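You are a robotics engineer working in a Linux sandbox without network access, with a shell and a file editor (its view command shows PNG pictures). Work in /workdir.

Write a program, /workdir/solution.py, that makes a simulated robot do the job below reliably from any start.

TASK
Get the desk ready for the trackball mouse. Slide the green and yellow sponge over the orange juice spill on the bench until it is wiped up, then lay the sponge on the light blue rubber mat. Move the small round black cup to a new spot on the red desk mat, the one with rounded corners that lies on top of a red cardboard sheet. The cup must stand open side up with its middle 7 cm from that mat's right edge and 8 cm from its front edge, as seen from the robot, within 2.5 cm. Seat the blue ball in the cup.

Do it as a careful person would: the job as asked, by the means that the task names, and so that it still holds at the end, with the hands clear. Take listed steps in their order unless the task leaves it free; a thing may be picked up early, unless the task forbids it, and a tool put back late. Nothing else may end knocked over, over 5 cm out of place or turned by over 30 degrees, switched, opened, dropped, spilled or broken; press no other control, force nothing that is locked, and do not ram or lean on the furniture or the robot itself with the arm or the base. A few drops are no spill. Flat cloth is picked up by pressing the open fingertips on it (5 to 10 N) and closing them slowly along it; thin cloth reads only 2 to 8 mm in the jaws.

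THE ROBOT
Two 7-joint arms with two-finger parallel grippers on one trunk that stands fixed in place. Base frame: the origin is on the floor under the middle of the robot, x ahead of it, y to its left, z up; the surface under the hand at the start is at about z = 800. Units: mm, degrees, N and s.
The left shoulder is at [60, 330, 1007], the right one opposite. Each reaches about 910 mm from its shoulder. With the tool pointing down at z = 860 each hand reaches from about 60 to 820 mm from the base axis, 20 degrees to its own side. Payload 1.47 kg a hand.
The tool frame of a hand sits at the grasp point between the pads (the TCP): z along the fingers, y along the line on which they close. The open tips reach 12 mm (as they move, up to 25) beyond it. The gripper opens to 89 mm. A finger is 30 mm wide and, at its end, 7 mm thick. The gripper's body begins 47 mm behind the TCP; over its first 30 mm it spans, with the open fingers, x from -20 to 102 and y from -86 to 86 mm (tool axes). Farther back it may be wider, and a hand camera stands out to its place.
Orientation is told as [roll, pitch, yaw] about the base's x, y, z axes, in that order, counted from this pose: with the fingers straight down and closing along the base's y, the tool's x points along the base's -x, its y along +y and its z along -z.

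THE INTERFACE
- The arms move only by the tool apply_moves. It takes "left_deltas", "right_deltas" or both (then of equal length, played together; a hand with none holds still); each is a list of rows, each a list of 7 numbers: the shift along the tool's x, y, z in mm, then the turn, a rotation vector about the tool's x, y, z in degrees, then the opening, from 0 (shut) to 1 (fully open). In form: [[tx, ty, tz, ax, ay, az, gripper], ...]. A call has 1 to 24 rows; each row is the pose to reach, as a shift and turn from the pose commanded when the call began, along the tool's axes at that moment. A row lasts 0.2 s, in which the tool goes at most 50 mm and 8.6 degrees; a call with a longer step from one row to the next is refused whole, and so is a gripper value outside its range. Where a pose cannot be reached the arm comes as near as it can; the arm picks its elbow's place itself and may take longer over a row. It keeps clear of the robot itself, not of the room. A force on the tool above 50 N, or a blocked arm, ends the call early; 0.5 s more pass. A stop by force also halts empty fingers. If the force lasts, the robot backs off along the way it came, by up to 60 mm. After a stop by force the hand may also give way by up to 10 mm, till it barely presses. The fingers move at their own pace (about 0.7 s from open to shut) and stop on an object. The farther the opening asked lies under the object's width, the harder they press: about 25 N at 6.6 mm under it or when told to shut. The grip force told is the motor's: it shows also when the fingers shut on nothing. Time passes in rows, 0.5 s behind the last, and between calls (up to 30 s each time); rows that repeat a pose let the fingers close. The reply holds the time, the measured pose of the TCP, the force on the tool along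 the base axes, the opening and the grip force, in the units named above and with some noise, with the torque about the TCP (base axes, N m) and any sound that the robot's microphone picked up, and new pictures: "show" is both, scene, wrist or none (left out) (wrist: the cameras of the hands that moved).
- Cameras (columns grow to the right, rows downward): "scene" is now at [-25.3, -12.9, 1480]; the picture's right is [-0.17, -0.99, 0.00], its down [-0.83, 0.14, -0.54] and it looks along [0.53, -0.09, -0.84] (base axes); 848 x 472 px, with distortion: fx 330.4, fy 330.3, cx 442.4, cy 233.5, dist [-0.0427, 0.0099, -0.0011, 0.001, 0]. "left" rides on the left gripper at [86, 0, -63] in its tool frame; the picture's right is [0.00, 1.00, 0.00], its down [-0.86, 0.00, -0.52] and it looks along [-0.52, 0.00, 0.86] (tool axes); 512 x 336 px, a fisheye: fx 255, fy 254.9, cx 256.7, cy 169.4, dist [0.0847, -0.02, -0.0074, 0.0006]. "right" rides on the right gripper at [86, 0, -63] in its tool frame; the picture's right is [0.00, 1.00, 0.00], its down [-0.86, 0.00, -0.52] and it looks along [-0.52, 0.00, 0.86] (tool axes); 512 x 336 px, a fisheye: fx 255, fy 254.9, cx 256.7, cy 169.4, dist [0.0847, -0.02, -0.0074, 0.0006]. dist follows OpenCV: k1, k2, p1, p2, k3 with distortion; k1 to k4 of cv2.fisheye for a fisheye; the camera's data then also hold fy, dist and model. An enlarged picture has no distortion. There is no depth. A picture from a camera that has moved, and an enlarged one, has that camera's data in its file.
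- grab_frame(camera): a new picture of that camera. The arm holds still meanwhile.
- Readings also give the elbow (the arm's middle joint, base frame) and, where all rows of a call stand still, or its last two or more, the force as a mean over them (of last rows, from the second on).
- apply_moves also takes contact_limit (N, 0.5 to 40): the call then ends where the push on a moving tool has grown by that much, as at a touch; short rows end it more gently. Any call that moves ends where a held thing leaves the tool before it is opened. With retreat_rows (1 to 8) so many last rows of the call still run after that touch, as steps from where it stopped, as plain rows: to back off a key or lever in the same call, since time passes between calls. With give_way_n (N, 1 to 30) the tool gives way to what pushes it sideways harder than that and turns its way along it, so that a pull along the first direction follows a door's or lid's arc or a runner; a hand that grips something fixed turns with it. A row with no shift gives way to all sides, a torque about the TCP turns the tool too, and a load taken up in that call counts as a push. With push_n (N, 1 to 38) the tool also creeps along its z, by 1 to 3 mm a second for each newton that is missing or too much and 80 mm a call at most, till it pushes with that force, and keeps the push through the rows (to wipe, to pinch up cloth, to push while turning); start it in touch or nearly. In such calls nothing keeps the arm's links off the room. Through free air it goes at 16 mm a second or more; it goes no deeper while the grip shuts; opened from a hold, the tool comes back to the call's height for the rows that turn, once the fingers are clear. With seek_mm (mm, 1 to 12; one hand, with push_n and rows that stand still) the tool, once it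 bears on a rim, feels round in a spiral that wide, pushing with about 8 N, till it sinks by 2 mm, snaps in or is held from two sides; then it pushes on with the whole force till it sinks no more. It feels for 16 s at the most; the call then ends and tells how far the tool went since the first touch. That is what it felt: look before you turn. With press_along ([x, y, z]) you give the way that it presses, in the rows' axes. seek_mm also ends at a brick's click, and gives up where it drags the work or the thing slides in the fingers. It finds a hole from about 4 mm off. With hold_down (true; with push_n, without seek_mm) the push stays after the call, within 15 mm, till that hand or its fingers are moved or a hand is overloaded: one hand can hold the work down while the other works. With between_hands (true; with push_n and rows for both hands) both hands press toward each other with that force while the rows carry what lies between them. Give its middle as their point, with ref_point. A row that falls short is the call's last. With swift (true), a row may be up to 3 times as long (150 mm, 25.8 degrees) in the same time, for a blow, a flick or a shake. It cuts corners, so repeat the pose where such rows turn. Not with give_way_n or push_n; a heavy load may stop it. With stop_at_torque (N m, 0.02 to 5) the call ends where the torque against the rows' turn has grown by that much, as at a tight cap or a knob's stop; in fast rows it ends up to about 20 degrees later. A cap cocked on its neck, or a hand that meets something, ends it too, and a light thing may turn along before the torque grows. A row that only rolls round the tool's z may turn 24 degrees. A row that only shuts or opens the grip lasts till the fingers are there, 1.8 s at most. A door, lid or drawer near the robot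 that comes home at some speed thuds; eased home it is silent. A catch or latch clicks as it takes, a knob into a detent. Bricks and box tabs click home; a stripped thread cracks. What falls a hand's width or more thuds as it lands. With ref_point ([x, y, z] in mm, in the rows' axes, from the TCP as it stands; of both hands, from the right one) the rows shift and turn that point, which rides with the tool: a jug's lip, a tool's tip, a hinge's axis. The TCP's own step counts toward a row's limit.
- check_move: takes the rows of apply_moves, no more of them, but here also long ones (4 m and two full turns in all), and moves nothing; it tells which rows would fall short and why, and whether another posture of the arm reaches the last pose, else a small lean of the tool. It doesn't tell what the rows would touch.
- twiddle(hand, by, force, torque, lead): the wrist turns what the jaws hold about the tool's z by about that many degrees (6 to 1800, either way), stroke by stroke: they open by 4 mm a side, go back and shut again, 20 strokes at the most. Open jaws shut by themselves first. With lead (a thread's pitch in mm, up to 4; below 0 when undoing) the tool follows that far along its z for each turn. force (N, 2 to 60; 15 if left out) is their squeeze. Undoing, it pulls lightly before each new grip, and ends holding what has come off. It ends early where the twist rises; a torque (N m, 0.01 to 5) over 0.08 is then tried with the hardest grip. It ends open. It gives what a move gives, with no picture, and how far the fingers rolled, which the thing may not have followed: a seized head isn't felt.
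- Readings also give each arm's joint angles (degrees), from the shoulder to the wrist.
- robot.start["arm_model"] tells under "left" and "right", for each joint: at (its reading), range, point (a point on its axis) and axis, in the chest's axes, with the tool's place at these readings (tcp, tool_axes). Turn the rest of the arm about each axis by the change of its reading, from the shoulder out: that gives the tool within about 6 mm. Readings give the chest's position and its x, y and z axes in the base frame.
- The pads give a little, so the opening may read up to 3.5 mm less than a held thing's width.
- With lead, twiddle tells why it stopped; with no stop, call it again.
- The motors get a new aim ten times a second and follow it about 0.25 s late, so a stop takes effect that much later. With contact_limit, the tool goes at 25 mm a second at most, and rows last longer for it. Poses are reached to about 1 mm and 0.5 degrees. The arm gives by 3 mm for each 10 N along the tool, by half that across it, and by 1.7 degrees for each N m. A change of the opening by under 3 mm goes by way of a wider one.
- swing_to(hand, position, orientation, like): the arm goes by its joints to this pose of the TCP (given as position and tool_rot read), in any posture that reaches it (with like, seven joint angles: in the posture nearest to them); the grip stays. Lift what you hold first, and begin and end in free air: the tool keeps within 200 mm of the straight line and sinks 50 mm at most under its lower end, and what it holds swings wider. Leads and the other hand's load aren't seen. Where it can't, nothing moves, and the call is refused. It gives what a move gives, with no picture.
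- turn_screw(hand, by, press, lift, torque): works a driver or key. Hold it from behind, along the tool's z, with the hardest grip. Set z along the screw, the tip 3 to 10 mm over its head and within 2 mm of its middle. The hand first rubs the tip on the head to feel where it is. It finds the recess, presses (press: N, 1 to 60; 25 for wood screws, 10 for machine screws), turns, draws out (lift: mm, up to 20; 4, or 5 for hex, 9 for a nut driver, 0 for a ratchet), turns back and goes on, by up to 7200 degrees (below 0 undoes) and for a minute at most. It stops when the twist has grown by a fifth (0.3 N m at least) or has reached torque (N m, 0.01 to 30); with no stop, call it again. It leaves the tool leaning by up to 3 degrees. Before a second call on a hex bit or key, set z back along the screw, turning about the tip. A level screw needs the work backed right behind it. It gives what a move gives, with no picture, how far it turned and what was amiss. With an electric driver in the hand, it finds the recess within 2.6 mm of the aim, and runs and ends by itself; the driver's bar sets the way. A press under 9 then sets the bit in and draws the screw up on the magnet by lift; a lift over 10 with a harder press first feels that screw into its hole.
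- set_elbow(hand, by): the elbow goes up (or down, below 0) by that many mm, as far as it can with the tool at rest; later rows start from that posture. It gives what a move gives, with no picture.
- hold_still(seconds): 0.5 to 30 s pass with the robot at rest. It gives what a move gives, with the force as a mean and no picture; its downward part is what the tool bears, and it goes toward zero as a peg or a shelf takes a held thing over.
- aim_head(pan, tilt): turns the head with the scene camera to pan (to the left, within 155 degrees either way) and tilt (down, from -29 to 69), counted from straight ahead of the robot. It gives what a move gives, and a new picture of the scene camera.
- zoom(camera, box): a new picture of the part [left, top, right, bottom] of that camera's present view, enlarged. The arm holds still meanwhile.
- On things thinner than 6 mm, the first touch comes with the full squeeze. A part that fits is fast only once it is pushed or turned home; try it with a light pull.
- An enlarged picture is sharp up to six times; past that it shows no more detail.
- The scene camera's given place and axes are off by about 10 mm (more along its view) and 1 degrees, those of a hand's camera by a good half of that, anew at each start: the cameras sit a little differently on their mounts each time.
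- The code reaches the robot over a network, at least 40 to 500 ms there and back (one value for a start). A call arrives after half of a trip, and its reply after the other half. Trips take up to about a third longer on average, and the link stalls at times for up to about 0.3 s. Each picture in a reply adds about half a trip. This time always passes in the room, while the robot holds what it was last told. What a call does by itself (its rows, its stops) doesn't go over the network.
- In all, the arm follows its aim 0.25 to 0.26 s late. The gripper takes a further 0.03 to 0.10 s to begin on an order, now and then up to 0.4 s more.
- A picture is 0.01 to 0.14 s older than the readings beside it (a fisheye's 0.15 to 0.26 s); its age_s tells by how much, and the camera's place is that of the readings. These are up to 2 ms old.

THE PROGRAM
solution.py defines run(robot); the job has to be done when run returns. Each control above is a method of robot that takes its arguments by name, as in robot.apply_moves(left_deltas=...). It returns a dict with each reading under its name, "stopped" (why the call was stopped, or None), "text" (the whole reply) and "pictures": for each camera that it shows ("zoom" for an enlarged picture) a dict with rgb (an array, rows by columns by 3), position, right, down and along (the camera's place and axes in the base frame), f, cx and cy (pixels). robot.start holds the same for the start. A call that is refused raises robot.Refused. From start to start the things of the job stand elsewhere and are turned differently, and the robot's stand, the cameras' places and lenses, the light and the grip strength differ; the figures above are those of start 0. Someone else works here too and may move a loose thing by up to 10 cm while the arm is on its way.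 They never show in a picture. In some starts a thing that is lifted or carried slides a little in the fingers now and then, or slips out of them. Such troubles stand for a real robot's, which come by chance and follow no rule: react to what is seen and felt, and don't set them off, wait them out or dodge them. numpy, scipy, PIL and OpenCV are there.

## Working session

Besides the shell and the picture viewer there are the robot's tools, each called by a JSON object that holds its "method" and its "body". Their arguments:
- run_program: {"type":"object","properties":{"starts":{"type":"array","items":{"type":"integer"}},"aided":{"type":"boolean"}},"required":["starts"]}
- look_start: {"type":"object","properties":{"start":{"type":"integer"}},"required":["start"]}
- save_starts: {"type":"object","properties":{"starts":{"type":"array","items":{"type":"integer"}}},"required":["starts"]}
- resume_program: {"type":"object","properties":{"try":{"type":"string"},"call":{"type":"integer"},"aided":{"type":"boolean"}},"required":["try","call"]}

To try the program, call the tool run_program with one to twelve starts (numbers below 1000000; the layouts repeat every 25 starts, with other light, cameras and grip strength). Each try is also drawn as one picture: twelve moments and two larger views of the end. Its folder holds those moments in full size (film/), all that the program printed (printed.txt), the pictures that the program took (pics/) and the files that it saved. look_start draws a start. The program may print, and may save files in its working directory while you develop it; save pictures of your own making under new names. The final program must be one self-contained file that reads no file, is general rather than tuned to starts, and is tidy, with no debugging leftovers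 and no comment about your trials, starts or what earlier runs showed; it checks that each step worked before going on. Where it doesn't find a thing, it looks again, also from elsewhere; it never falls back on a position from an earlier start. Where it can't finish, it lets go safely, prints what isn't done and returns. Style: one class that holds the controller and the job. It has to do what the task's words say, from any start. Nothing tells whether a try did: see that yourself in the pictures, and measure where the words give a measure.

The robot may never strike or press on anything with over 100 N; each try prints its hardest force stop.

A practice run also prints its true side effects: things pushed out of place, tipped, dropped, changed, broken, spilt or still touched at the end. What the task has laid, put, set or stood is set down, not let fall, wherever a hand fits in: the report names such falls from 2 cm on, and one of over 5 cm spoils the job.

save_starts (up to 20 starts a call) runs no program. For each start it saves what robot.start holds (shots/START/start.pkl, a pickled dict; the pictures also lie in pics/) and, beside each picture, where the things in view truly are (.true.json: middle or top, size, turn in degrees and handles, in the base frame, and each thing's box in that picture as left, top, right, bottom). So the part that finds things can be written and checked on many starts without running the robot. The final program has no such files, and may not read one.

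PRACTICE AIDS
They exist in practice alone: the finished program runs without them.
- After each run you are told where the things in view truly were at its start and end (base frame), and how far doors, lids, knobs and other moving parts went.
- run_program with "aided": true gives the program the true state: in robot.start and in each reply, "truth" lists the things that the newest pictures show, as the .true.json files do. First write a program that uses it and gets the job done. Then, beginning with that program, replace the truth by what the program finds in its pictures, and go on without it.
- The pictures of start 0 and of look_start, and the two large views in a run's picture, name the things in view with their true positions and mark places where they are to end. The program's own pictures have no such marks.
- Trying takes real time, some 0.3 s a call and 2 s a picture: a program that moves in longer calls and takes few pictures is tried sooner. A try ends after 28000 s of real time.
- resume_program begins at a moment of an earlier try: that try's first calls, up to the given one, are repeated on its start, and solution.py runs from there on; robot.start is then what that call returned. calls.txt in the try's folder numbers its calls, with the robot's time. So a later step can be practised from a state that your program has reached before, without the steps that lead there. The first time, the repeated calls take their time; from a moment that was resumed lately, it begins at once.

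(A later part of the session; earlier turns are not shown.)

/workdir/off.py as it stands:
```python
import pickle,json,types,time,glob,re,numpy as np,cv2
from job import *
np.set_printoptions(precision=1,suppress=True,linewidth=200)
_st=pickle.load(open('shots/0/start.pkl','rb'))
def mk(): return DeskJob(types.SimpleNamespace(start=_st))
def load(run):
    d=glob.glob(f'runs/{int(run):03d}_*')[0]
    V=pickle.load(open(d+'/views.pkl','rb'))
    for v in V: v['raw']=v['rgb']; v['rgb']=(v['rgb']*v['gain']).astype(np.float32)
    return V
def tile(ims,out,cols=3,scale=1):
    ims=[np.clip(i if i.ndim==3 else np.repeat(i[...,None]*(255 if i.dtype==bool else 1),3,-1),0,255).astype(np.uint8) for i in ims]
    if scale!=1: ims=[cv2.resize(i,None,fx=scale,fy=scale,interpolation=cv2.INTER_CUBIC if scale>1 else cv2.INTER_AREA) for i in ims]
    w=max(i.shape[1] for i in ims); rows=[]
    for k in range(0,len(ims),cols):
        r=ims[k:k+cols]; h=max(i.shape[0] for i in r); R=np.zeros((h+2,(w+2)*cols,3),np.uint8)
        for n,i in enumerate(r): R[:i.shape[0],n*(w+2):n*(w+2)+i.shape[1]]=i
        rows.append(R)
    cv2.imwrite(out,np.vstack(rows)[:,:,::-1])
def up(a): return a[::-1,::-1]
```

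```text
truly, at the start (base frame, mm): sponge middle [418.0, 207.0, 816.0]; silicone mat middle [590.0, 400.0, 801.0], turned -89.0 degrees; trackball cup middle [694.0, -136.0, 816.0], turned -90.0 degrees; red desk mat top [825.0, -150.0, 805.0], turned -90.0 degrees; trackball middle [373.0, -383.0, 817.0], turned -58.0 degrees; trackball cup top [694.0, -136.0, 808.0], turned -90.0 degrees; wrapped right keyboard case middle [588.0, -147.0, 828.0], turned -90.0 degrees; wrapped base plate middle [590.0, -298.0, 809.0], turned -90.0 degrees; leg middle [592.0, 183.0, 804.0], turned to -0.0 degrees (shut 0.0, open 4.0); wrapped left keyboard case middle [594.0, -14.0, 827.0], turned -90.0 degrees; pair of tweezers middle [600.0, 187.0, 804.0], turned -6.0 degrees; cable middle [679.0, -255.0, 805.0], turned to 0.0 degrees (shut -55.0, open 55.0); board brush middle [515.0, 350.0, 807.0], turned -84.0 degrees; controller board middle [705.0, -224.0, 813.0], turned -97.0 degrees; controller box middle [703.0, -211.0, 810.0], turned -96.0 degrees; controller board middle [708.0, -198.0, 813.0], turned -100.0 degrees
truly, at the end (base frame, mm): sponge middle [602.0, 300.0, 819.0]; silicone mat middle [590.0, 400.0, 801.0], turned -89.0 degrees; trackball cup middle [695.0, -325.0, 816.0], turned -90.0 degrees; red desk mat top [825.0, -150.0, 805.0], turned -90.0 degrees; trackball middle [695.0, -325.0, 826.0], turned -47.0 degrees; trackball cup top [695.0, -325.0, 808.0], turned -90.0 degrees; key tester switch middle [549.0, -512.0, 821.0], turned to -12.0 degrees (shut -12.0, open 12.0); stem middle [511.0, -703.0, 808.0], slid to -0.0 (shut 0.0, open 4.0); test key s middle [576.0, -546.0, 844.0], slid to -0.0 (shut 0.0, open 4.0); test key d middle [576.0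, -574.0, 844.0], slid to -0.0 (shut 0.0, open 4.0); brown key switch middle [519.0, -703.0, 812.0], turned 88.0 degrees; test key a middle [576.0, -518.0, 844.0], slid to -0.0 (shut 0.0, open 4.0); test key f middle [576.0, -602.0, 844.0], slid to -0.0 (shut 0.0, open 4.0); brown key switch middle [532.0, -682.0, 812.0], turned -84.0 degrees; brown key switch middle [540.0, -704.0, 812.0], turned 115.0 degrees; brown key switch middle [553.0, -685.0, 812.0], turned 146.0 degrees
truly, parts that move: leg turns from 0 (shut) to 4 (open) degrees: -0 at the start, -0 to -0 on the way, -0 at the end; cable turns from -55 (shut) to 55 (open) degrees: 0 at the start, 0 to 0 on the way, 0 at the end; cable turns from -55 (shut) to 55 (open) degrees: 0 at the start, 0 to 0 on the way, 0 at the end; cable turns from -55 (shut) to 55 (open) degrees: 0 at the start, 0 to 0 on the way, 0 at the end; key tester switch turns from -12 (shut) to 12 (open) degrees: -12 at the start, -12 to -12 on the way, -12 at the end; test key s slides from 0 (shut) to 4 (open) mm: -0 at the start, -0 to -0 on the way, -0 at the end; test key d slides from 0 (shut) to 4 (open) mm: -0 at the start, -0 to -0 on the way, -0 at the end; test key a slides from 0 (shut) to 4 (open) mm: -0 at the start, -0 to -0 on the way, -0 at the end
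6.6,-324.9]))
174 v27 move_cup -> True 
176 v28 find_cup -> [697.,-325.] fits=((0.95,[697.,-325.]),(0.30,[548.5,-425.]),(0.28,[721.,-74.]))
176 v28 find_cup -> [697.,-325.] fits=((0.95,[697.,-325.]))
176 v28 move_cup -> True 
176 v29 find_ball -> None 
179 v30 find_ball -> [374.6,-384.,817.] 
185 v32 find_ball -> [374.7,-384.,817.] 
185 v32 find_ball -> [374.2,-383.5,817.] 
185 v32 locate_ball -> ([374.2,-383.5,817.],view) triangle=([374.,-383.9,816.1],[374.1,-383.4,816.1])
185 v32 roomy_heading -> -9.66 
   186 grip right 56.00 -> None at [358.3,-378.6,931.3,-10.,19.9] F[0.3, -0.5, -0.1] w55.5 g0.0 
190 v33 find_ball -> [374.8,-383.4,817.] 
   194 move right [374.2,-383.5,831.8,-9.7,0.] -> True at [375.3,-383.7,830.6,-9.6,0.4] F[-0.3, 0.1, -0.3] w55.5 g0.1 
   196 grip right 25.00 -> None at [376.3,-384.,830.8,-9.6,0.4] F[-0.6, 0.3, 0.1] w33.7 g22.6 
196 v33 pick_ball -> [374.2,-383.5,817.] 
196 v34 held_ball -> [-2.2,0.,8.] held=[8.5,0.3,-1.]
204 v35 find_cup -> [697.,-325.] fits=((0.92,[697.,-325.]),(0.30,[631.,-296.]),(0.25,[663.,-338.5]))
204 v35 held_ball -> [-2.2,0.,14.4] held=[-5.2,0.,17.1]
   210 move right [699.1,-324.4,853.3,0.8,-0.1] -> True at [698.4,-325.,853.6,0.8,-0.1] F[-0.4, 0.1, 1.1] w33.7 g22.5 
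   212 grip right 45.70 -> None at [698.5,-325.2,854.,0.8,-0.1] F[1.1, -0.3, 0.5] w46.1 g0.0 
215 v37 seat_ball -> False 
217 v38 find_cup -> [696.8,-324.7] fits=((0.96,[696.8,-324.7]),(0.95,[696.8,-325.2]),(0.95,[696.8,-324.7]))
217 v38 find_cup -> [696.8,-324.7] fits=((0.96,[696.8,-324.7]),(0.95,[696.8,-325.2]),(0.95,[696.8,-324.7]))
217 v38 move_cup -> True 
217 v39 find_ball -> [696.8,-326.,826.] 
217 v39 seat_ball -> True 
217 v40 find_sponge -> ([600.,298.],180.00) 
217 v41 wet_places -> [] 
217 v41 wipe_spill -> True 
217 v42 find_sponge -> ([600.,298.],180.00) 
217 v43 find_blue_mat -> ([588.,394.7],300.29,204.24,90.95) 
217 v43 lay_sponge -> True 
222 v44 find_cup -> [696.2,-324.9] fits=((0.99,[696.2,-324.9]),(0.49,[627.7,-180.4]),(0.35,[621.2,-339.4]))
222 v44 find_cup -> [696.2,-324.9] fits=((0.99,[696.2,-324.9]))
222 v44 move_cup -> True 
224 v45 find_cup -> [696.2,-325.1] fits=((0.98,[696.2,-325.1]),(0.48,[627.7,-180.6]),(0.33,[627.7,-333.1]))
224 v45 find_cup -> [696.2,-325.1] fits=((0.98,[696.2,-325.1]))
224 v45 move_cup -> True 
224 v46 find_ball -> [696.5,-326.,826.] 
224 v46 seat_ball -> True 
All done.
{'scene': '[-7.9,-1.3,3.7,-1.7,-0.6,-1.1]', 'left': '[4.,1.1,0.1,-0.1,0.1,0.4]', 'right': '[-0.6,6.5,8.,-0.2,-0.,0.1]'} cpu 4

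start 10: the program ran to its end; ended at 189 s after 135 calls; force stops 0; side effects: none; picture: runs/007_start10/film.png
truly, at the start (base frame, mm): sponge middle [259.0, 193.0, 816.0]; silicone mat middle [590.0, 400.0, 801.0], turned -89.0 degrees; trackball cup middle [694.0, -136.0, 816.0], turned -90.0 degrees; red desk mat top [825.0, -150.0, 805.0], turned -90.0 degrees; trackball middle [233.0, -281.0, 817.0], turned -137.0 degrees; trackball cup top [694.0, -136.0, 808.0], turned -90.0 degrees; wrapped right keyboard case middle [588.0, -147.0, 828.0], turned -90.0 degrees; wrapped base plate middle [590.0, -298.0, 809.0], turned -90.0 degrees; wrapped left keyboard case middle [594.0, -14.0, 827.0], turned -90.0 degrees; leg middle [592.0, 183.0, 804.0], turned to -0.0 degrees (shut 0.0, open 4.0); pair of tweezers middle [600.0, 187.0, 804.0], turned -6.0 degrees; cable middle [679.0, -255.0, 805.0], turned to 0.0 degrees (shut -55.0, open 55.0); board brush middle [515.0, 350.0, 807.0], turned -84.0 degrees; controller board middle [705.0, -224.0, 813.0], turned -97.0 degrees; controller box middle [703.0, -211.0, 810.0], turned -96.0 degrees; controller board middle [708.0, -198.0, 813.0], turned -100.0 degrees
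truly, at the end (base frame, mm): sponge middle [600.0, 304.0, 819.0]; silicone mat middle [590.0, 400.0, 801.0], turned -89.0 degrees; trackball cup middle [693.0, -322.0, 816.0], turned -90.0 degrees; red desk mat top [825.0, -150.0, 805.0], turned -90.0 degrees; trackball middle [693.0, -322.0, 826.0], turned -135.0 degrees; trackball cup top [693.0, -322.0, 808.0], turned -90.0 degrees; key tester switch middle [549.0, -512.0, 821.0], turned to -12.0 degrees (shut -12.0, open 12.0); stem middle [511.0, -703.0, 808.0], slid to -0.0 (shut 0.0, open 4.0); test key d middle [576.0, -574.0, 844.0], slid to -0.0 (shut 0.0, open 4.0); test key s middle [576.0, -546.0, 844.0], slid to -0.0 (shut 0.0, open 4.0); brown key switch middle [519.0, -703.0, 812.0], turned 88.0 degrees; test key f middle [576.0, -602.0, 844.0], slid to -0.0 (shut 0.0, open 4.0); test key a middle [576.0, -518.0, 844.0], slid to -0.0 (shut 0.0, open 4.0); brown key switch middle [532.0, -682.0, 812.0], turned -84.0 degrees; brown key switch middle [540.0, -704.0, 812.0], turned 115.0 degrees; brown key switch middle [553.0, -685.0, 812.0], turned 146.0 degrees
truly, parts that move: leg turns from 0 (shut) to 4 (open) degrees: -0 at the start, -0 to -0 on the way, -0 at the end; cable turns from -55 (shut) to 55 (open) degrees: 0 at the start, 0 to 0 on the way, 0 at the end; cable turns from -55 (shut) to 55 (open) degrees: 0 at the start, 0 to 0 on the way, 0 at the end; cable turns from -55 (shut) to 55 (open) degrees: 0 at the start, 0 to 0 on the way, 0 at the end; key tester switch turns from -12 (shut) to 12 (open) degrees: -12 at the start, -12 to -12 on the way, -12 at the end; test key d slides from 0 (shut) to 4 (open) mm: -0 at the start, -0 to -0 on the way, -0 at the end; test key s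 slides from 0 (shut) to 4 (open) mm: -0 at the start, -0 to -0 on the way, -0 at the end; test key f slides from 0 (shut) to 4 (open) mm: -0 at the start, -0 to -0 on the way, -0 at the end
> [693.1,-321.] fits=((0.90,[693.1,-321.]),(0.90,[693.1,-321.]),(0.29,[628.6,-289.5]))
144 v28 move_cup -> True 
144 v29 find_ball -> None 
146 v30 find_ball -> [233.9,-278.5,817.] 
150 v32 find_ball -> [235.4,-279.2,817.] 
150 v32 find_ball -> [232.9,-279.7,817.] 
153 v34 find_ball -> [234.3,-279.5,817.] 
153 v34 find_ball -> [233.8,-279.9,817.] 
153 v34 locate_ball -> ([233.8,-279.9,817.],view) triangle=([232.5,-280.,814.6],[232.5,-280.3,814.6])
153 v34 roomy_heading -> -1.92 
   155 grip right 56.00 -> None at [250.5,-274.4,929.3,16.5,4.] F[-0.9, 0.0, -0.2] w55.7 g0.0 
159 v35 find_ball -> [234.3,-280.4,817.] 
   162 move right [237.5,-280.,834.5,-1.9,-12.] -> True at [236.6,-280.9,833.8,-2.,-12.] F[0.1, -0.6, -0.1] w55.7 g0.0 
   164 grip right 25.00 -> None at [236.6,-280.8,833.7,-1.9,-12.] F[0.4, -0.8, 0.3] w33.6 g27.6 
164 v35 pick_ball -> [233.8,-279.9,817.] 
164 v36 held_ball -> [0.7,0.,19.5] held=[-4.7,-0.1,24.7]
174 v37 find_cup -> [693.6,-321.] fits=((0.97,[693.6,-321.]),(0.95,[693.6,-321.]),(0.95,[693.6,-321.]))
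174 v37 held_ball -> [0.7,0.,15.8] held=[-3.7,-0.5,19.9]
   178 move right [693.6,-321.6,853.3,1.,0.] -> True at [693.,-320.7,852.7,1.,0.] F[-0.3, 0.3, -0.5] w33.6 g27.0 
   179 grip right 45.60 -> None at [692.9,-320.7,852.6,1.,0.] F[-1.4, 0.1, -0.7] w46.0 g0.0 
181 v39 seat_ball -> False 
182 v40 find_cup -> [693.5,-319.9] fits=((0.94,[693.5,-319.9]),(0.51,[628.5,-179.9]),(0.30,[735.5,-82.9]))
182 v40 find_cup -> [693.5,-319.9] fits=((0.95,[693.5,-319.9]))
182 v40 move_cup -> True 
182 v41 find_ball -> [693.6,-320.8,826.] 
182 v41 seat_ball -> True 
182 v42 find_sponge -> ([599.,304.],180.00) 
182 v43 wet_places -> [] 
182 v43 wipe_spill -> True 
182 v44 find_sponge -> ([600.,304.],180.00) 
182 v45 find_blue_mat -> ([588.8,397.8],301.22,203.93,90.57) 
182 v45 lay_sponge -> True 
185 v46 find_cup -> [693.5,-320.1] fits=((0.94,[693.5,-320.1]),(0.94,[693.5,-320.1]),(0.47,[628.,-180.6]))
185 v46 find_cup -> [693.5,-320.1] fits=((0.94,[693.5,-320.1]),(0.94,[693.5,-320.1]),(0.31,[648.5,-295.1]))
185 v46 move_cup -> True 
186 v47 find_cup -> [693.6,-320.3] fits=((0.95,[693.6,-320.3]),(0.95,[693.6,-320.3]),(0.53,[629.1,-179.3]))
186 v47 find_cup -> [693.6,-320.3] fits=((0.95,[693.6,-320.3]),(0.27,[628.1,-306.8]))
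186 v47 move_cup -> True 
186 v48 find_ball -> [693.8,-320.5,826.] 
186 v48 seat_ball -> True 
All done.
{'scene': '[-14.6,5.3,-11.2,0.6,1.5,-0.]', 'left': '[3.9,5.7,8.9,-0.4,0.1,0.1]', 'right': '[2.4,0.4,-2.,-0.1,-0.3,0.8]'} cpu 4

start 11: the program ran to its end; ended at 191 s after 129 calls; force stops 0; side effects: none; picture: runs/007_start11/film.png
truly, at the start (base frame, mm): sponge middle [315.0, 130.0, 816.0]; silicone mat middle [640.0, 400.0, 801.0], turned -89.0 degrees; trackball cup middle [744.0, -136.0, 816.0], turned -90.0 degrees; red desk mat top [875.0, -150.0, 805.0], turned -90.0 degrees; trackball middle [502.0, -368.0, 817.0], turned -166.0 degrees; trackball cup top [744.0, -136.0, 808.0], turned -90.0 degrees; leg middle [642.0, 183.0, 804.0], turned to -0.0 degrees (shut 0.0, open 4.0); pair of tweezers middle [650.0, 187.0, 804.0], turned -6.0 degrees; wrapped left keyboard case middle [644.0, -14.0, 827.0], turned -90.0 degrees; board brush middle [565.0, 350.0, 807.0], turned -84.0 degrees; wrapped base plate middle [640.0, -298.0, 809.0], turned -90.0 degrees; wrapped right keyboard case middle [638.0, -147.0, 828.0], turned -90.0 degrees; cross screwdriver middle [650.0, -460.0, 815.0], turned -2.0 degrees; key tester switch middle [599.0, -512.0, 821.0], turned to -12.0 degrees (shut -12.0, open 12.0); test key a middle [626.0, -518.0, 844.0], slid to -0.0 (shut 0.0, open 4.0); led board middle [770.0, 210.0, 802.0], turned -95.0 degrees
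truly, at the end (base frame, mm): sponge middle [652.0, 305.0, 819.0]; silicone mat middle [640.0, 400.0, 801.0], turned -89.0 degrees; trackball cup middle [744.0, -324.0, 816.0], turned -90.0 degrees; red desk mat top [875.0, -150.0, 805.0], turned -90.0 degrees; trackball middle [744.0, -324.0, 826.0], turned -160.0 degrees; trackball cup top [744.0, -324.0, 808.0], turned -90.0 degrees; key tester switch middle [599.0, -512.0, 821.0], turned to -12.0 degrees (shut -12.0, open 12.0); brown key switch middle [569.0, -703.0, 812.0], turned 88.0 degrees; brown key switch middle [582.0, -682.0, 812.0], turned -84.0 degrees; test key s middle [626.0, -546.0, 844.0], slid to -0.0 (shut 0.0, open 4.0); test key d middle [626.0, -574.0, 844.0], slid to -0.0 (shut 0.0, open 4.0); test key a middle [626.0, -518.0, 844.0], slid to -0.0 (shut 0.0, open 4.0); test key f middle [626.0, -602.0, 844.0], slid to -0.0 (shut 0.0, open 4.0); brown key switch middle [590.0, -704.0, 812.0], turned 115.0 degrees; brown key switch middle [603.0, -685.0, 812.0], turned 146.0 degrees; brown key switch middle [584.0, -736.0, 812.0], turned -75.0 degrees
truly, parts that move: leg turns from 0 (shut) to 4 (open) degrees: -0 at the start, -0 to -0 on the way, -0 at the end; key tester switch turns from -12 (shut) to 12 (open) degrees: -12 at the start, -12 to -12 on the way, -12 at the end; test key a slides from 0 (shut) to 4 (open) mm: -0 at the start, -0 to -0 on the way, -0 at the end; cable turns from -55 (shut) to 55 (open) degrees: 0 at the start, 0 to 0 on the way, 0 at the end; test key s slides from 0 (shut) to 4 (open) mm: -0 at the start, -0 to -0 on the way, -0 at the end; test key d slides from 0 (shut) to 4 (open) mm: -0 at the start, -0 to -0 on the way, -0 at the end; test key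 f slides from 0 (shut) to 4 (open) mm: -0 at the start, -0 to -0 on the way, -0 at the end; cable turns from -55 (shut) to 55 (open) degrees: 0 at the start, 0 to 0 on the way, 0 at the end
27 move_cup -> True 
148 v28 find_cup -> [743.,-323.6] fits=((0.84,[743.,-323.6]),(0.84,[743.,-323.6]),(0.38,[649.5,-335.1]))
148 v28 find_cup -> [743.,-323.6] fits=((0.84,[743.,-323.6]),(0.84,[743.,-323.6]))
148 v28 move_cup -> True 
148 v29 find_ball -> None 
151 v30 find_ball -> [501.7,-368.8,817.] 
156 v32 find_ball -> [502.,-368.7,817.] 
156 v32 find_ball -> [502.,-368.3,817.] 
156 v32 locate_ball -> ([502.,-368.3,817.],view) triangle=([502.,-368.7,816.9],[502.,-368.3,816.9])
156 v32 roomy_heading -> -4.95 
   158 grip right 56.00 -> None at [474.4,-365.7,927.6,-4.9,23.8] F[-0.8, -0.7, 0.5] w55.7 g0.2 
161 v33 find_ball -> [502.2,-368.6,817.] 
   165 move right [502.,-368.3,831.8,-5.,0.] -> True at [502.6,-367.3,830.9,-4.9,-0.3] F[-0.6, 0.6, 0.7] w55.7 g0.0 
   166 grip right 25.00 -> None at [502.7,-367.3,831.4,-4.9,0.3] F[0.5, -0.3, 0.7] w33.7 g20.8 
166 v33 pick_ball -> [502.,-368.3,817.] 
166 v34 held_ball -> [-0.7,0.,14.9] held=[-4.3,0.6,18.]
172 v35 find_cup -> [743.5,-324.1] fits=((0.96,[743.5,-324.1]),(0.95,[743.5,-324.1]),(0.34,[680.5,-292.1]))
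172 v35 held_ball -> [-0.7,0.,15.2] held=[-3.9,0.6,18.1]
   178 move right [744.3,-323.7,853.3,0.5,0.2] -> True at [744.5,-323.8,853.6,0.4,0.2] F[-0.3, 0.2, 0.1] w33.7 g20.3 
   179 grip right 45.70 -> None at [744.5,-323.4,853.3,0.4,-0.3] F[-0.9, 0.0, 0.4] w45.1 g0.1 
182 v37 seat_ball -> False 
183 v38 find_cup -> [743.2,-323.1] fits=((0.95,[743.2,-323.1]),(0.44,[645.7,-338.1]),(0.43,[677.2,-180.1]))
183 v38 find_cup -> [743.2,-323.1] fits=((0.95,[743.2,-323.1]),(0.95,[743.2,-323.1]))
183 v38 move_cup -> True 
183 v39 find_ball -> [743.6,-324.7,826.] 
183 v39 seat_ball -> True 
183 v40 find_sponge -> ([656.,307.],180.00) 
183 v41 wet_places -> [] 
183 v41 wipe_spill -> True 
183 v42 find_sponge -> ([656.,307.],180.00) 
183 v43 find_blue_mat -> ([642.5,401.],304.91,208.07,90.91) 
183 v43 lay_sponge -> True 
187 v44 find_cup -> [743.3,-323.3] fits=((0.95,[743.3,-323.3]),(0.45,[645.8,-338.3]),(0.42,[676.3,-180.3]))
187 v44 find_cup -> [743.3,-323.3] fits=((0.95,[743.3,-323.3]))
187 v44 move_cup -> True 
188 v45 find_cup -> [743.3,-323.1] fits=((0.93,[743.3,-323.1]),(0.51,[677.3,-180.1]),(0.45,[645.8,-338.6]))
188 v45 find_cup -> [743.3,-323.1] fits=((0.93,[743.3,-323.1]))
188 v45 move_cup -> True 
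188 v46 find_ball -> [743.7,-324.8,826.] 
188 v46 seat_ball -> True 
All done.
{'scene': '[7.7,4.5,-6.5,0.4,-0.1,0.7]', 'left': '[-2.2,-1.4,-1.2,-0.4,-0.,-0.3]', 'right': '[2.4,-1.7,-0.3,0.3,-0.5,0.6]'} cpu 4

start 12: the program ran to its end; ended at 197 s after 129 calls; force stops 0; side effects: none; picture: runs/007_start12/film.png
truly, at the start (base frame, mm): sponge middle [432.0, 85.0, 816.0]; silicone mat middle [590.0, 400.0, 801.0], turned -89.0 degrees; trackball cup middle [694.0, -136.0, 816.0], turned -90.0 degrees; red desk mat top [825.0, -150.0, 805.0], turned -90.0 degrees; trackball middle [334.0, -342.0, 817.0], turned -15.0 degrees; trackball cup top [694.0, -136.0, 808.0], turned -90.0 degrees; leg middle [592.0, 183.0, 804.0], turned to -0.0 degrees (shut 0.0, open 4.0); pair of tweezers middle [600.0, 187.0, 804.0], turned -6.0 degrees; wrapped left keyboard case middle [594.0, -14.0, 827.0], turned -90.0 degrees; wrapped right keyboard case middle [588.0, -147.0, 828.0], turned -90.0 degrees; board brush middle [515.0, 350.0, 807.0], turned -84.0 degrees; wrapped base plate middle [590.0, -298.0, 809.0], turned -90.0 degrees; led board middle [720.0, 210.0, 802.0], turned -95.0 degrees; cable middle [679.0, -255.0, 805.0], turned to 0.0 degrees (shut -55.0, open 55.0); cross screwdriver middle [600.0, -460.0, 815.0], turned -2.0 degrees; controller board middle [705.0, -224.0, 813.0], turned -97.0 degrees
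truly, at the end (base frame, mm): sponge middle [603.0, 302.0, 819.0]; silicone mat middle [590.0, 400.0, 801.0], turned -89.0 degrees; trackball cup middle [693.0, -323.0, 816.0], turned -90.0 degrees; red desk mat top [825.0, -150.0, 805.0], turned -90.0 degrees; trackball middle [693.0, -323.0, 826.0], turned -11.0 degrees; trackball cup top [693.0, -323.0, 808.0], turned -90.0 degrees; key tester switch middle [549.0, -512.0, 821.0], turned to -12.0 degrees (shut -12.0, open 12.0); stem middle [511.0, -703.0, 808.0], slid to -0.0 (shut 0.0, open 4.0); test key d middle [576.0, -574.0, 844.0], slid to -0.0 (shut 0.0, open 4.0); test key s middle [576.0, -546.0, 844.0], slid to -0.0 (shut 0.0, open 4.0); brown key switch middle [519.0, -703.0, 812.0], turned 88.0 degrees; test key f middle [576.0, -602.0, 844.0], slid to -0.0 (shut 0.0, open 4.0); test key a middle [576.0, -518.0, 844.0], slid to -0.0 (shut 0.0, open 4.0); brown key switch middle [532.0, -682.0, 812.0], turned -84.0 degrees; brown key switch middle [540.0, -704.0, 812.0], turned 115.0 degrees; brown key switch middle [553.0, -685.0, 812.0], turned 146.0 degrees
truly, parts that move: leg turns from 0 (shut) to 4 (open) degrees: -0 at the start, -0 to -0 on the way, -0 at the end; cable turns from -55 (shut) to 55 (open) degrees: 0 at the start, 0 to 0 on the way, 0 at the end; cable turns from -55 (shut) to 55 (open) degrees: 0 at the start, 0 to 0 on the way, 0 at the end; cable turns from -55 (shut) to 55 (open) degrees: 0 at the start, 0 to 0 on the way, 0 at the end; key tester switch turns from -12 (shut) to 12 (open) degrees: -12 at the start, -12 to -12 on the way, -12 at the end; test key s slides from 0 (shut) to 4 (open) mm: -0 at the start, -0 to -0 on the way, -0 at the end; test key d slides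 from 0 (shut) to 4 (open) mm: -0 at the start, -0 to -0 on the way, -0 at the end; test key a slides from 0 (shut) to 4 (open) mm: -0 at the start, -0 to -0 on the way, -0 at the end
8,-321.8] fits=((0.82,[692.8,-321.8]),(0.42,[546.3,-417.8]),(0.34,[621.8,-332.8]))
153 v28 find_cup -> [692.8,-321.8] fits=((0.82,[692.8,-321.8]))
153 v28 move_cup -> True 
153 v29 find_ball -> None 
156 v30 find_ball -> [335.4,-341.6,817.] 
161 v32 find_ball -> [334.7,-341.1,817.] 
161 v32 find_ball -> [334.4,-341.5,817.] 
161 v32 locate_ball -> ([334.4,-341.5,817.],view) triangle=([334.2,-341.1,816.4],[334.2,-341.5,816.4])
161 v32 roomy_heading -> -2.41 
   162 grip right 56.00 -> None at [327.7,-340.,928.5,-2.4,15.8] F[-0.1, 0.2, 0.1] w55.6 g0.2 
165 v33 find_ball -> [334.6,-341.1,817.] 
   169 move right [334.4,-341.5,831.8,-2.4,0.] -> True at [335.2,-340.9,831.9,-2.4,-0.1] F[0.3, 0.5, -0.2] w55.6 g0.1 
   171 grip right 25.00 -> None at [335.1,-340.8,831.9,-2.4,-0.1] F[-1.1, 0.2, 0.0] w33.7 g24.4 
171 v33 pick_ball -> [334.4,-341.5,817.] 
171 v34 held_ball -> [-0.7,0.,15.5] held=[-4.7,-0.6,19.]
178 v35 find_cup -> [693.3,-321.8] fits=((0.95,[693.3,-321.8]),(0.34,[630.3,-294.8]),(0.31,[626.3,-330.3]))
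178 v35 held_ball -> [-0.7,0.,15.8] held=[-7.4,-0.1,21.6]
   184 move right [694.3,-322.1,853.3,0.7,0.] -> True at [693.9,-322.3,852.9,0.7,-0.1] F[-0.6, -0.6, 0.4] w33.7 g25.0 
   186 grip right 45.70 -> None at [693.8,-322.3,852.8,0.7,0.] F[0.6, 0.3, 0.2] w46.0 g0.1 
188 v37 seat_ball -> False 
190 v38 find_cup -> [692.5,-322.1] fits=((0.87,[692.5,-322.1]),(0.41,[625.5,-181.6]),(0.37,[600.5,-335.1]))
190 v38 find_cup -> [692.5,-322.1] fits=((0.87,[692.5,-322.1]),(0.29,[627.,-307.6]))
190 v38 move_cup -> True 
190 v39 find_ball -> [693.4,-323.3,826.] 
190 v39 seat_ball -> True 
190 v40 find_sponge -> ([601.,300.],0.00) 
190 v41 wet_places -> [] 
190 v41 wipe_spill -> True 
190 v42 find_sponge -> ([600.,300.],180.00) 
190 v43 find_blue_mat -> ([586.7,396.5],300.59,202.30,90.70) 
190 v43 lay_sponge -> True 
193 v44 find_cup -> [692.7,-322.1] fits=((0.88,[692.7,-322.1]),(0.88,[692.7,-322.1]),(0.41,[625.7,-181.6]))
193 v44 find_cup -> [692.7,-322.1] fits=((0.88,[692.7,-322.1]),(0.88,[692.7,-322.1]),(0.31,[626.7,-307.6]))
193 v44 move_cup -> True 
194 v45 find_cup -> [692.8,-322.1] fits=((0.91,[692.8,-322.1]),(0.44,[626.3,-181.6]),(0.36,[601.3,-335.1]))
194 v45 find_cup -> [692.8,-322.1] fits=((0.91,[692.8,-322.1]),(0.26,[631.3,-311.6]))
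194 v45 move_cup -> True 
194 v46 find_ball -> [694.,-323.3,826.] 
194 v46 seat_ball -> True 
All done.
{'scene': '[0.8,-6.4,9.8,-1.3,0.6,0.7]', 'left': '[4.2,-2.,1.3,0.2,0.1,0.2]', 'right': '[-1.8,0.5,7.8,0.,0.4,0.2]'} cpu 4
```

```bash
cd /workdir; for s in 1 2 3 4 5 6 7 8 9 10 11 12; do echo "== $s"; grep -E "calibrate|find_sponge|wet_places|free_spot|find_red_mat|roomy|pick_cup" runs/007_start$s/printed.txt | head -14 | sed -E 's/^[0-9]+ //; s/ -> /:/; s/find_//' | tr '\n' '|' | cut -c1-620; echo; done
```

```text
== 1
v8 calibrate:None heights=(799.62,799.16)|v11 sponge:([422.3,135.1],108.43) |v12 wet_places:arr(7788, 2) |v13 sponge:([422.4,134.8],108.43) |v14 sponge:([422.6,134.2],108.03) |v15 wet_places:arr(7787, 2) |v17 wet_places:[] |v19 free_spot:([583.1,272.4],-4.55) room=28.00|v20 sponge:([583.4,272.7],175.43) |v22 red_mat:([614.7,-440.9],0.35) seam=(79.08,12.13)|v23 red_mat:([615.,-444.6],0.70) seam=(51.23,0.45)|v25 roomy_heading:0.92 |v26 pick_cup:True |v32 roomy_heading:10.12 |

== 2
v8 calibrate:None heights=(799.67,799.27)|v11 sponge:([331.3,237.2],23.75) |v12 wet_places:arr(7815, 2) |v13 sponge:([330.8,237.3],23.75) |v14 sponge:([330.9,236.4],24.78) |v15 wet_places:arr(7799, 2) |v17 wet_places:[] |v19 free_spot:([605.2,356.8],0.76) room=28.00|v20 sponge:([606.,361.],0.00) |v22 red_mat:([612.9,-340.],-0.00) seam=(71.66,11.65)|v23 red_mat:([613.3,-344.4],0.42) seam=(52.58,0.25)|v25 roomy_heading:0.21 |v26 pick_cup:True |v32 roomy_heading:0.39 |

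== 3
v8 calibrate:None heights=(799.45,798.78)|v11 sponge:([304.3,20.7],60.26) |v12 wet_places:arr(7757, 2) |v13 sponge:([304.2,20.8],59.93) |v14 sponge:([303.3,19.6],60.52) |v15 wet_places:arr(7769, 2) |v17 wet_places:[] |v19 free_spot:([604.9,256.6],0.95) room=28.00|v20 sponge:([608.,258.],180.00) |v22 red_mat:([612.5,-440.1],-0.37) seam=(61.65,10.75)|v23 red_mat:([613.7,-443.7],0.00) seam=(52.47,0.02)|v25 roomy_heading:0.87 |v26 pick_cup:True |v32 roomy_heading:1.54 |

== 4
v8 calibrate:None heights=(799.65,798.49)|v11 sponge:([391.8,215.2],33.69) |v12 wet_places:arr(7802, 2) |v13 sponge:([392.,214.8],32.74) |v14 sponge:([392.,214.4],32.74) |v15 wet_places:arr(7810, 2) |v17 wet_places:[] |v19 free_spot:([603.8,306.3],1.01) room=28.00|v20 sponge:([609.,308.],180.00) |v22 red_mat:([614.6,-393.],0.00) seam=(49.14,9.99)|v23 red_mat:([612.5,-395.1],0.00) seam=(50.49,0.28)|v25 roomy_heading:2.03 |v26 pick_cup:True |v32 roomy_heading:-1.26 |

== 5
v8 calibrate:None heights=(800.24,799.68)|v11 sponge:([379.5,124.5],45.00) |v12 wet_places:arr(7875, 2) |v13 sponge:([379.5,124.5],45.00) |v14 sponge:([378.8,123.9],44.26) |v15 wet_places:arr(7886, 2) |v17 wet_places:[] |v19 free_spot:([601.8,203.3],0.98) room=26.00|v20 sponge:([604.,204.],-0.00) |v22 red_mat:([613.6,-496.6],-0.46) seam=(61.92,14.94)|v23 red_mat:([611.7,-495.8],-0.00) seam=(54.28,0.02)|v25 roomy_heading:-0.54 |v26 pick_cup:True |v32 roomy_heading:-0.98 |

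== 6
v8 calibrate:None heights=(800.03,799.11)|v11 sponge:([432.,197.],90.00) |v12 wet_places:arr(7743, 2) |v13 sponge:([432.,197.],90.00) |v14 sponge:([431.8,198.],88.21) |v15 wet_places:arr(7746, 2) |v17 wet_places:[] |v19 free_spot:([651.7,302.9],1.06) room=26.00|v20 sponge:([652.,302.],180.00) |v22 red_mat:([662.6,-393.],0.00) seam=(75.95,15.04)|v23 red_mat:([663.,-392.9],-0.00) seam=(53.67,0.53)|v25 roomy_heading:1.02 |v26 pick_cup:True |v32 roomy_heading:-15.73 |

== 7
v8 calibrate:None heights=(799.63,799.56)|v11 sponge:([356.9,79.2],49.40) |v12 wet_places:arr(7860, 2) |v13 sponge:([356.8,79.3],49.40) |v14 sponge:([357.,76.9],48.50) |v15 wet_places:arr(7871, 2) |v17 wet_places:[] |v19 free_spot:([654.3,254.7],1.06) room=28.00|v20 sponge:([658.,256.],180.00) |v22 red_mat:([664.1,-447.4],-0.52) seam=(44.93,9.65)|v23 red_mat:([663.3,-446.],0.42) seam=(53.08,0.06)|v25 roomy_heading:2.94 |v26 pick_cup:True |v32 roomy_heading:4.08 |

== 8
v8 calibrate:None heights=(799.55,798.47)|v11 sponge:([265.5,102.2],109.44) |v12 wet_places:arr(7791, 2) |v13 sponge:([265.3,102.1],108.43) |v14 sponge:([264.1,102.],108.43) |v15 wet_places:arr(7779, 2) |v17 wet_places:[] |v19 free_spot:([603.2,306.6],0.95) room=28.00|v20 sponge:([604.,307.],180.00) |v22 red_mat:([615.6,-390.],0.00) seam=(52.31,13.00)|v23 red_mat:([614.2,-393.5],0.00) seam=(52.72,0.66)|v25 roomy_heading:2.10 |v26 pick_cup:True |v32 roomy_heading:24.27 |

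== 9
v8 calibrate:None heights=(799.06,798.98)|v11 sponge:([419.2,206.6],72.90) |v12 wet_places:arr(7746, 2) |v13 sponge:([419.1,206.7],73.07) |v14 sponge:([417.8,205.5],72.41) |v15 wet_places:arr(7758, 2) |v17 wet_places:[] |v19 free_spot:([599.7,299.9],1.15) room=26.00|v20 sponge:([600.,298.],180.00) |v22 red_mat:([613.9,-394.],-0.00) seam=(40.61,10.28)|v23 red_mat:([615.5,-395.3],0.42) seam=(51.60,0.71)|v25 roomy_heading:-0.94 |v26 pick_cup:True |v32 roomy_heading:-9.66 |

== 10
v8 calibrate:None heights=(799.54,797.97)|v11 sponge:([262.,195.],180.00) |v12 wet_places:arr(7725, 2) |v13 sponge:([262.,195.],180.00) |v14 sponge:([261.,193.],180.00) |v15 wet_places:arr(7723, 2) |v17 wet_places:[] |v19 free_spot:([603.8,304.],0.58) room=28.00|v20 sponge:([600.,304.],180.00) |v22 red_mat:([612.,-389.8],-0.07) seam=(69.83,12.14)|v23 red_mat:([613.8,-392.5],-0.00) seam=(54.68,0.24)|v25 roomy_heading:2.22 |v26 pick_cup:True |v34 roomy_heading:-1.92 |

== 11
v8 calibrate:None heights=(800.13,798.74)|v11 sponge:([315.4,131.6],19.44) |v12 wet_places:arr(7828, 2) |v13 sponge:([315.3,131.6],19.65) |v14 sponge:([315.8,129.7],19.18) |v15 wet_places:arr(7842, 2) |v17 wet_places:[] |v19 free_spot:([653.7,304.3],0.99) room=26.00|v20 sponge:([656.,307.],180.00) |v22 red_mat:([663.,-393.7],-0.42) seam=(66.74,8.23)|v23 red_mat:([662.6,-393.7],0.00) seam=(55.45,0.21)|v25 roomy_heading:0.94 |v26 pick_cup:True |v32 roomy_heading:-4.95 |

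== 12
v8 calibrate:None heights=(800.86,799.04)|v11 sponge:([431.8,86.],106.39) |v12 wet_places:arr(7758, 2) |v13 sponge:([431.8,86.],106.39) |v14 sponge:([431.9,85.9],106.44) |v15 wet_places:arr(7778, 2) |v17 wet_places:[] |v19 free_spot:([600.4,303.2],1.02) room=28.00|v20 sponge:([601.,301.],180.00) |v22 red_mat:([612.5,-390.9],0.37) seam=(59.39,10.72)|v23 red_mat:([614.6,-392.8],0.73) seam=(50.61,0.60)|v25 roomy_heading:-0.81 |v26 pick_cup:True |v32 roomy_heading:-2.41 |
```

```bash
cd /workdir && for s in 1 2 3 4 5 6 7 8 9 10 11 12; do echo "== $s"; grep -E "^   [0-9]+ (move|grip) " runs/007_start$s/printed.txt | grep -E "left|right" | awk '{ $1=""; print }' | sed -E 's/stopped in row.*/STOP/; s/move |grip //' | grep -E "STOP|g[1-9][0-9]*\.[0-9]" | head -7 | sed -E 's/^ (left|right) [^ ]+ -> //' | tr '\n' '|' | cut -c1-560; echo; done; tail -5 runs/007_start1/calls.txt | cut -c1-200
```

```text
== 1
None at [424.9,136.1,834.,-71.4,0.5] F[0.5, 0.4, 4.8] w46.5 g8.1|False at [290.,-126.1,837.2,-57.,0.] F[0.0, 1.0, 1.3] w45.9 g7.2 STOP|True at [295.1,-124.8,831.2,-56.9,-0.3] F[1.9, 2.4, 6.6] w46.3 g8.0|False at [582.5,271.6,839.7,-4.7,-0.1] F[-0.6, 0.6, 2.8] w46.1 g7.0 STOP|None at [693.7,-184.9,831.2,0.5,-0.1] F[0.1, 1.1, 0.5] w44.1 g21.4|False at [694.3,-376.,831.3,0.6,-0.2] F[-1.1, -0.3, 0.7] w44.1 g21.3 STOP|None at [325.9,-283.5,832.1,10.4,0.4] F[0.4, 0.7, -0.7] w33.5 g21.9|

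== 2
None at [333.2,234.3,831.9,23.4,0.1] F[-0.1, -0.5, 5.4] w45.2 g8.2|False at [290.,-37.8,835.6,-50.2,0.1] F[0.0, -0.6, 0.9] w45.7 g7.3 STOP|True at [292.4,-34.2,829.6,-50.,0.] F[2.4, 2.7, 6.5] w45.9 g9.0|False at [605.6,358.6,838.3,0.8,0.1] F[-0.6, 0.3, 0.5] w45.5 g7.3 STOP|None at [692.2,-84.5,830.3,0.1,0.] F[0.8, -0.2, -0.3] w43.9 g27.3|False at [693.1,-273.8,830.3,0.1,0.1] F[-0.3, -0.4, 0.3] w43.9 g27.5 STOP|None at [255.7,-214.9,832.9,0.5,-4.] F[-0.1, 0.0, 0.5] w33.6 g27.1|

== 3
None at [304.8,19.6,832.6,-120.3,-0.1] F[0.2, 0.2, 3.9] w47.6 g8.1|False at [288.9,-126.8,834.4,-56.8,-0.1] F[-0.6, 0.7, 1.8] w47.3 g7.4 STOP|True at [294.1,-123.7,829.4,-56.8,0.] F[3.0, 2.8, 6.0] w47.6 g7.0|False at [604.,256.2,837.3,0.9,0.] F[-0.3, -0.3, 1.1] w47.1 g7.4 STOP|None at [694.,-185.3,832.,0.7,0.1] F[0.1, 0.7, 0.1] w44.0 g21.6|False at [693.8,-374.1,831.1,0.8,0.1] F[0.1, 0.0, -0.1] w43.7 g20.3 STOP|None at [240.,-256.6,835.1,1.4,-10.1] F[-0.9, -0.1, 0.2] w33.5 g17.5|

== 4
None at [391.1,215.,831.4,32.8,0.2] F[0.1, -1.2, 3.1] w46.5 g7.9|False at [289.2,-82.,833.8,-54.2,-0.1] F[0.9, -0.4, 1.7] w45.6 g7.7 STOP|True at [293.1,-79.1,828.4,-53.8,0.] F[2.9, 2.6, 5.6] w46.1 g7.9|False at [605.2,305.9,836.4,1.4,0.1] F[-0.9, -0.2, 0.0] w45.6 g7.4 STOP|None at [693.,-135.4,831.1,1.9,0.1] F[-0.8, 0.7, -0.1] w44.0 g23.3|False at [694.2,-324.3,830.9,1.9,0.1] F[-1.2, 0.0, -0.6] w44.0 g23.6 STOP|None at [255.5,-345.,832.6,-1.,-9.9] F[0.2, 0.2, 0.9] w33.6 g23.9|

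== 5
None at [380.2,124.1,832.1,44.7,0.] F[-0.6, 0.7, 3.6] w45.9 g8.6|False at [291.8,-171.4,834.8,-60.3,0.] F[0.5, 1.1, 1.2] w45.4 g7.6 STOP|True at [295.1,-169.1,829.8,-59.8,-0.2] F[2.4, 2.0, 5.0] w45.7 g8.2|False at [602.9,204.5,837.6,1.4,-0.1] F[0.0, 0.2, 1.5] w45.8 g7.5 STOP|None at [692.4,-235.7,831.1,-0.6,0.3] F[0.7, 0.1, 0.0] w43.9 g27.7|False at [691.2,-425.6,830.3,-0.6,0.3] F[-0.1, 0.4, -0.6] w43.3 g26.5 STOP|None at [237.,-206.7,834.1,-1.,-7.8] F[0.4, 0.3, 1.2] w33.7 g26.8|

== 6
None at [432.8,197.,832.1,-90.,-0.1] F[-0.9, 0.5, 3.9] w47.2 g8.3|False at [341.1,-85.2,833.9,-49.3,0.4] F[-0.8, 0.7, 2.4] w46.5 g7.4 STOP|True at [344.4,-83.3,829.3,-49.2,-0.2] F[2.5, 2.8, 5.0] w47.1 g7.8|False at [652.3,302.2,836.9,0.8,0.1] F[-0.3, 0.0, 0.9] w46.8 g7.3 STOP|None at [741.2,-135.,833.,0.8,3.9] F[-0.1, 0.4, 0.2] w43.8 g24.5|False at [742.1,-323.9,832.4,0.8,3.8] F[-0.9, 0.0, -0.3] w43.6 g23.5 STOP|None at [438.7,-436.3,832.1,-15.8,0.4] F[0.5, 0.6, -0.5] w33.7 g22.3|

== 7
None at [359.3,77.6,831.6,49.3,0.] F[-1.2, -0.5, 4.9] w45.0 g8.9|False at [338.1,-132.2,833.7,-53.2,0.] F[0.7, -0.1, 0.8] w45.6 g7.6 STOP|True at [344.,-129.7,829.,-52.6,0.1] F[3.0, 0.5, 5.2] w46.2 g8.6|False at [656.2,256.,836.3,1.2,0.] F[-0.1, -0.3, 1.7] w45.6 g7.5 STOP|None at [743.6,-185.6,830.9,2.6,0.] F[-0.5, -0.1, 0.0] w44.1 g27.7|False at [743.3,-375.7,839.5,2.5,-0.1] F[-0.9, -0.8, 1.2] w42.7 g24.9 STOP|None at [447.5,-302.9,830.9,4.4,0.3] F[-0.5, 0.7, -0.1] w33.5 g27.7|

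== 8
None at [264.9,101.8,832.9,-71.5,0.3] F[0.1, 0.1, 4.9] w47.3 g8.2|False at [291.9,-79.,834.9,-53.8,-0.1] F[0.2, 0.2, 0.9] w46.7 g7.3 STOP|True at [297.2,-77.6,829.5,-53.6,-0.2] F[2.8, 2.7, 6.6] w46.9 g8.0|False at [602.2,305.3,838.1,0.8,0.] F[-0.2, -0.2, 0.3] w46.7 g7.0 STOP|None at [694.8,-134.6,830.7,2.,-0.1] F[-0.6, 0.8, 0.0] w44.1 g21.3|False at [694.6,-323.,830.9,2.,-0.1] F[0.0, 0.2, 0.8] w44.1 g21.2 STOP|None at [308.5,-218.4,830.8,24.2,0.1] F[-1.0, 0.8, 0.6] w33.8 g18.1|

== 9
None at [420.5,207.6,834.,-107.1,0.2] F[0.7, 0.2, 4.1] w45.1 g8.3|False at [291.8,-80.3,836.6,-53.6,-0.1] F[0.3, 1.4, 1.7] w45.5 g7.5 STOP|True at [294.1,-79.,831.2,-53.6,0.1] F[2.3, 1.4, 6.5] w46.0 g8.2|False at [600.9,300.,839.7,1.3,0.] F[-0.5, -0.1, 2.1] w45.9 g7.7 STOP|None at [693.9,-136.3,831.4,-0.6,-0.2] F[-0.2, 0.7, 0.1] w44.0 g22.6|False at [695.4,-325.6,831.4,-0.6,-0.1] F[0.0, 0.1, -0.3] w44.0 g22.7 STOP|None at [376.3,-384.,830.8,-9.6,0.4] F[-0.6, 0.3, 0.1] w33.7 g22.6|

== 10
None at [260.7,195.6,834.5,-0.1,0.4] F[-0.7, -0.5, 4.4] w46.5 g7.9|False at [290.6,-80.3,837.6,-53.9,0.3] F[-0.1, -0.2, 2.2] w45.2 g7.2 STOP|True at [294.7,-75.7,831.3,-53.7,0.2] F[3.2, 1.7, 6.8] w45.6 g8.5|False at [602.5,303.,840.8,0.3,-0.1] F[0.1, 0.4, 2.0] w45.3 g7.4 STOP|None at [693.9,-133.8,831.1,2.5,0.] F[-0.3, -0.2, 0.5] w43.9 g27.3|False at [693.9,-322.,831.1,2.5,0.] F[-0.1, -0.2, 0.1] w43.9 g27.5 STOP|None at [236.6,-280.8,833.7,-1.9,-12.] F[0.4, -0.8, 0.3] w33.6 g27.6|

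== 11
None at [317.6,128.7,832.8,19.7,0.4] F[-0.9, -0.2, 3.2] w46.4 g8.4|False at [338.,-86.1,834.9,-49.7,-0.5] F[-0.1, -0.3, 1.4] w45.8 g7.4 STOP|True at [343.,-82.7,829.9,-49.4,0.] F[2.3, 1.8, 6.2] w46.3 g8.5|False at [654.1,303.8,837.7,1.3,-0.2] F[-0.7, -0.7, 0.4] w45.8 g7.8 STOP|None at [742.4,-134.5,833.1,0.8,3.8] F[-0.4, 0.7, 0.9] w44.1 g22.3|False at [742.3,-323.9,832.9,0.8,3.9] F[0.4, -0.5, 0.1] w44.1 g22.1 STOP|None at [502.7,-367.3,831.4,-4.9,0.3] F[0.5, -0.3, 0.7] w33.7 g20.8|

== 12
None at [432.3,86.7,833.2,-73.6,0.1] F[-0.5, 0.2, 3.5] w46.2 g7.8|False at [289.7,-79.9,835.9,-54.2,-0.2] F[-0.3, 0.3, 1.6] w45.8 g7.7 STOP|True at [294.6,-78.1,830.5,-53.5,0.] F[1.9, 2.1, 4.7] w46.3 g8.7|False at [600.,302.,838.9,0.6,-0.1] F[-0.3, -0.1, 1.1] w46.1 g6.8 STOP|None at [693.6,-134.7,832.6,-0.8,0.] F[-0.1, 0.5, -0.5] w44.0 g25.3|False at [693.2,-323.4,832.7,-0.8,0.] F[-0.3, -1.0, 0.5] w44.0 g26.2 STOP|None at [335.1,-340.8,831.9,-2.4,-0.1] F[-1.1, 0.2, 0.0] w33.7 g24.4|

127 221.8 s grab_frame
128 223.3 s apply_moves
129 223.6 s grab_frame
130 224.2 s grab_frame
131 226.5 s swing_to
```

```bash
cd /workdir && ls runs/007_start7 runs/007_start7/film; sed -i "s#def load(run):#def load(run,start=None):#; s#d=glob.glob(f'runs/{int(run):03d}_\*')\[0\]#d=glob.glob(f'runs/{int(run):03d}_'+('*' if start is None else f'start{start}'))[0]#" off.py && cat > tmp/a.py <<'E'
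import sys; sys.path.insert(0,'/workdir')
from off import *
j=mk()
ims=[]
for s in range(1,13):
    V=load(7,s); ims.append(cv2.resize(V[17]['rgb']*1.3,(400,300),interpolation=cv2.INTER_AREA))
tile(ims,'tmp/a.png',4)
V=load(7,7)
tile([V[k]['raw']*1.3 for k in (23,25,26,27,35,37)],'tmp/b.png',3)
E
python3 tmp/a.py; grep -n -A12 "pick_cup" runs/007_start7/printed.txt | cut -c1-200 | head -8
```

```text
runs/007_start7:
calls.txt
film
film.png
pics
printed.txt
solution.py
views.pkl

runs/007_start7/film:
00_0s.png
01_19s.png
02_36s.png
03_37s.png
04_53s.png
05_70s.png
06_93s.png
07_110s.png
08_123s.png
09_147s.png
10_178s.png
11_183s.png
39:132 v26 pick_cup -> True 
40-   138 move right [743.8,-375.9,820.,2.5,-0.1] -> False at [743.3,-375.7,839.5,2.5,-0.1] F[-0.9, -0.8, 1.2] w42.7 g24.9 stopped in row 7 (right hand): the force on the tool changed by as much as wa
41-   140 grip right 54.70 -> None at [743.3,-375.7,839.5,2.5,-0.1] F[-0.4, 0.8, 0.1] w54.9 g0.0 
42-142 v26 move_cup -> False 
43-143 v27 find_cup -> [742.8,-374.7] fits=((0.94,[742.8,-374.7]),(0.94,[742.8,-374.7]),(0.94,[742.8,-374.7]))
44-143 v27 find_cup -> [742.8,-374.7] fits=((0.94,[742.8,-374.7]),(0.94,[742.8,-374.7]))
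45-143 v27 move_cup -> True 
46-145 v28 find_cup -> [742.5,-375.3] fits=((0.89,[742.5,-375.3]),(0.89,[742.5,-375.3]),(0.88,[742.5,-375.3]))
```

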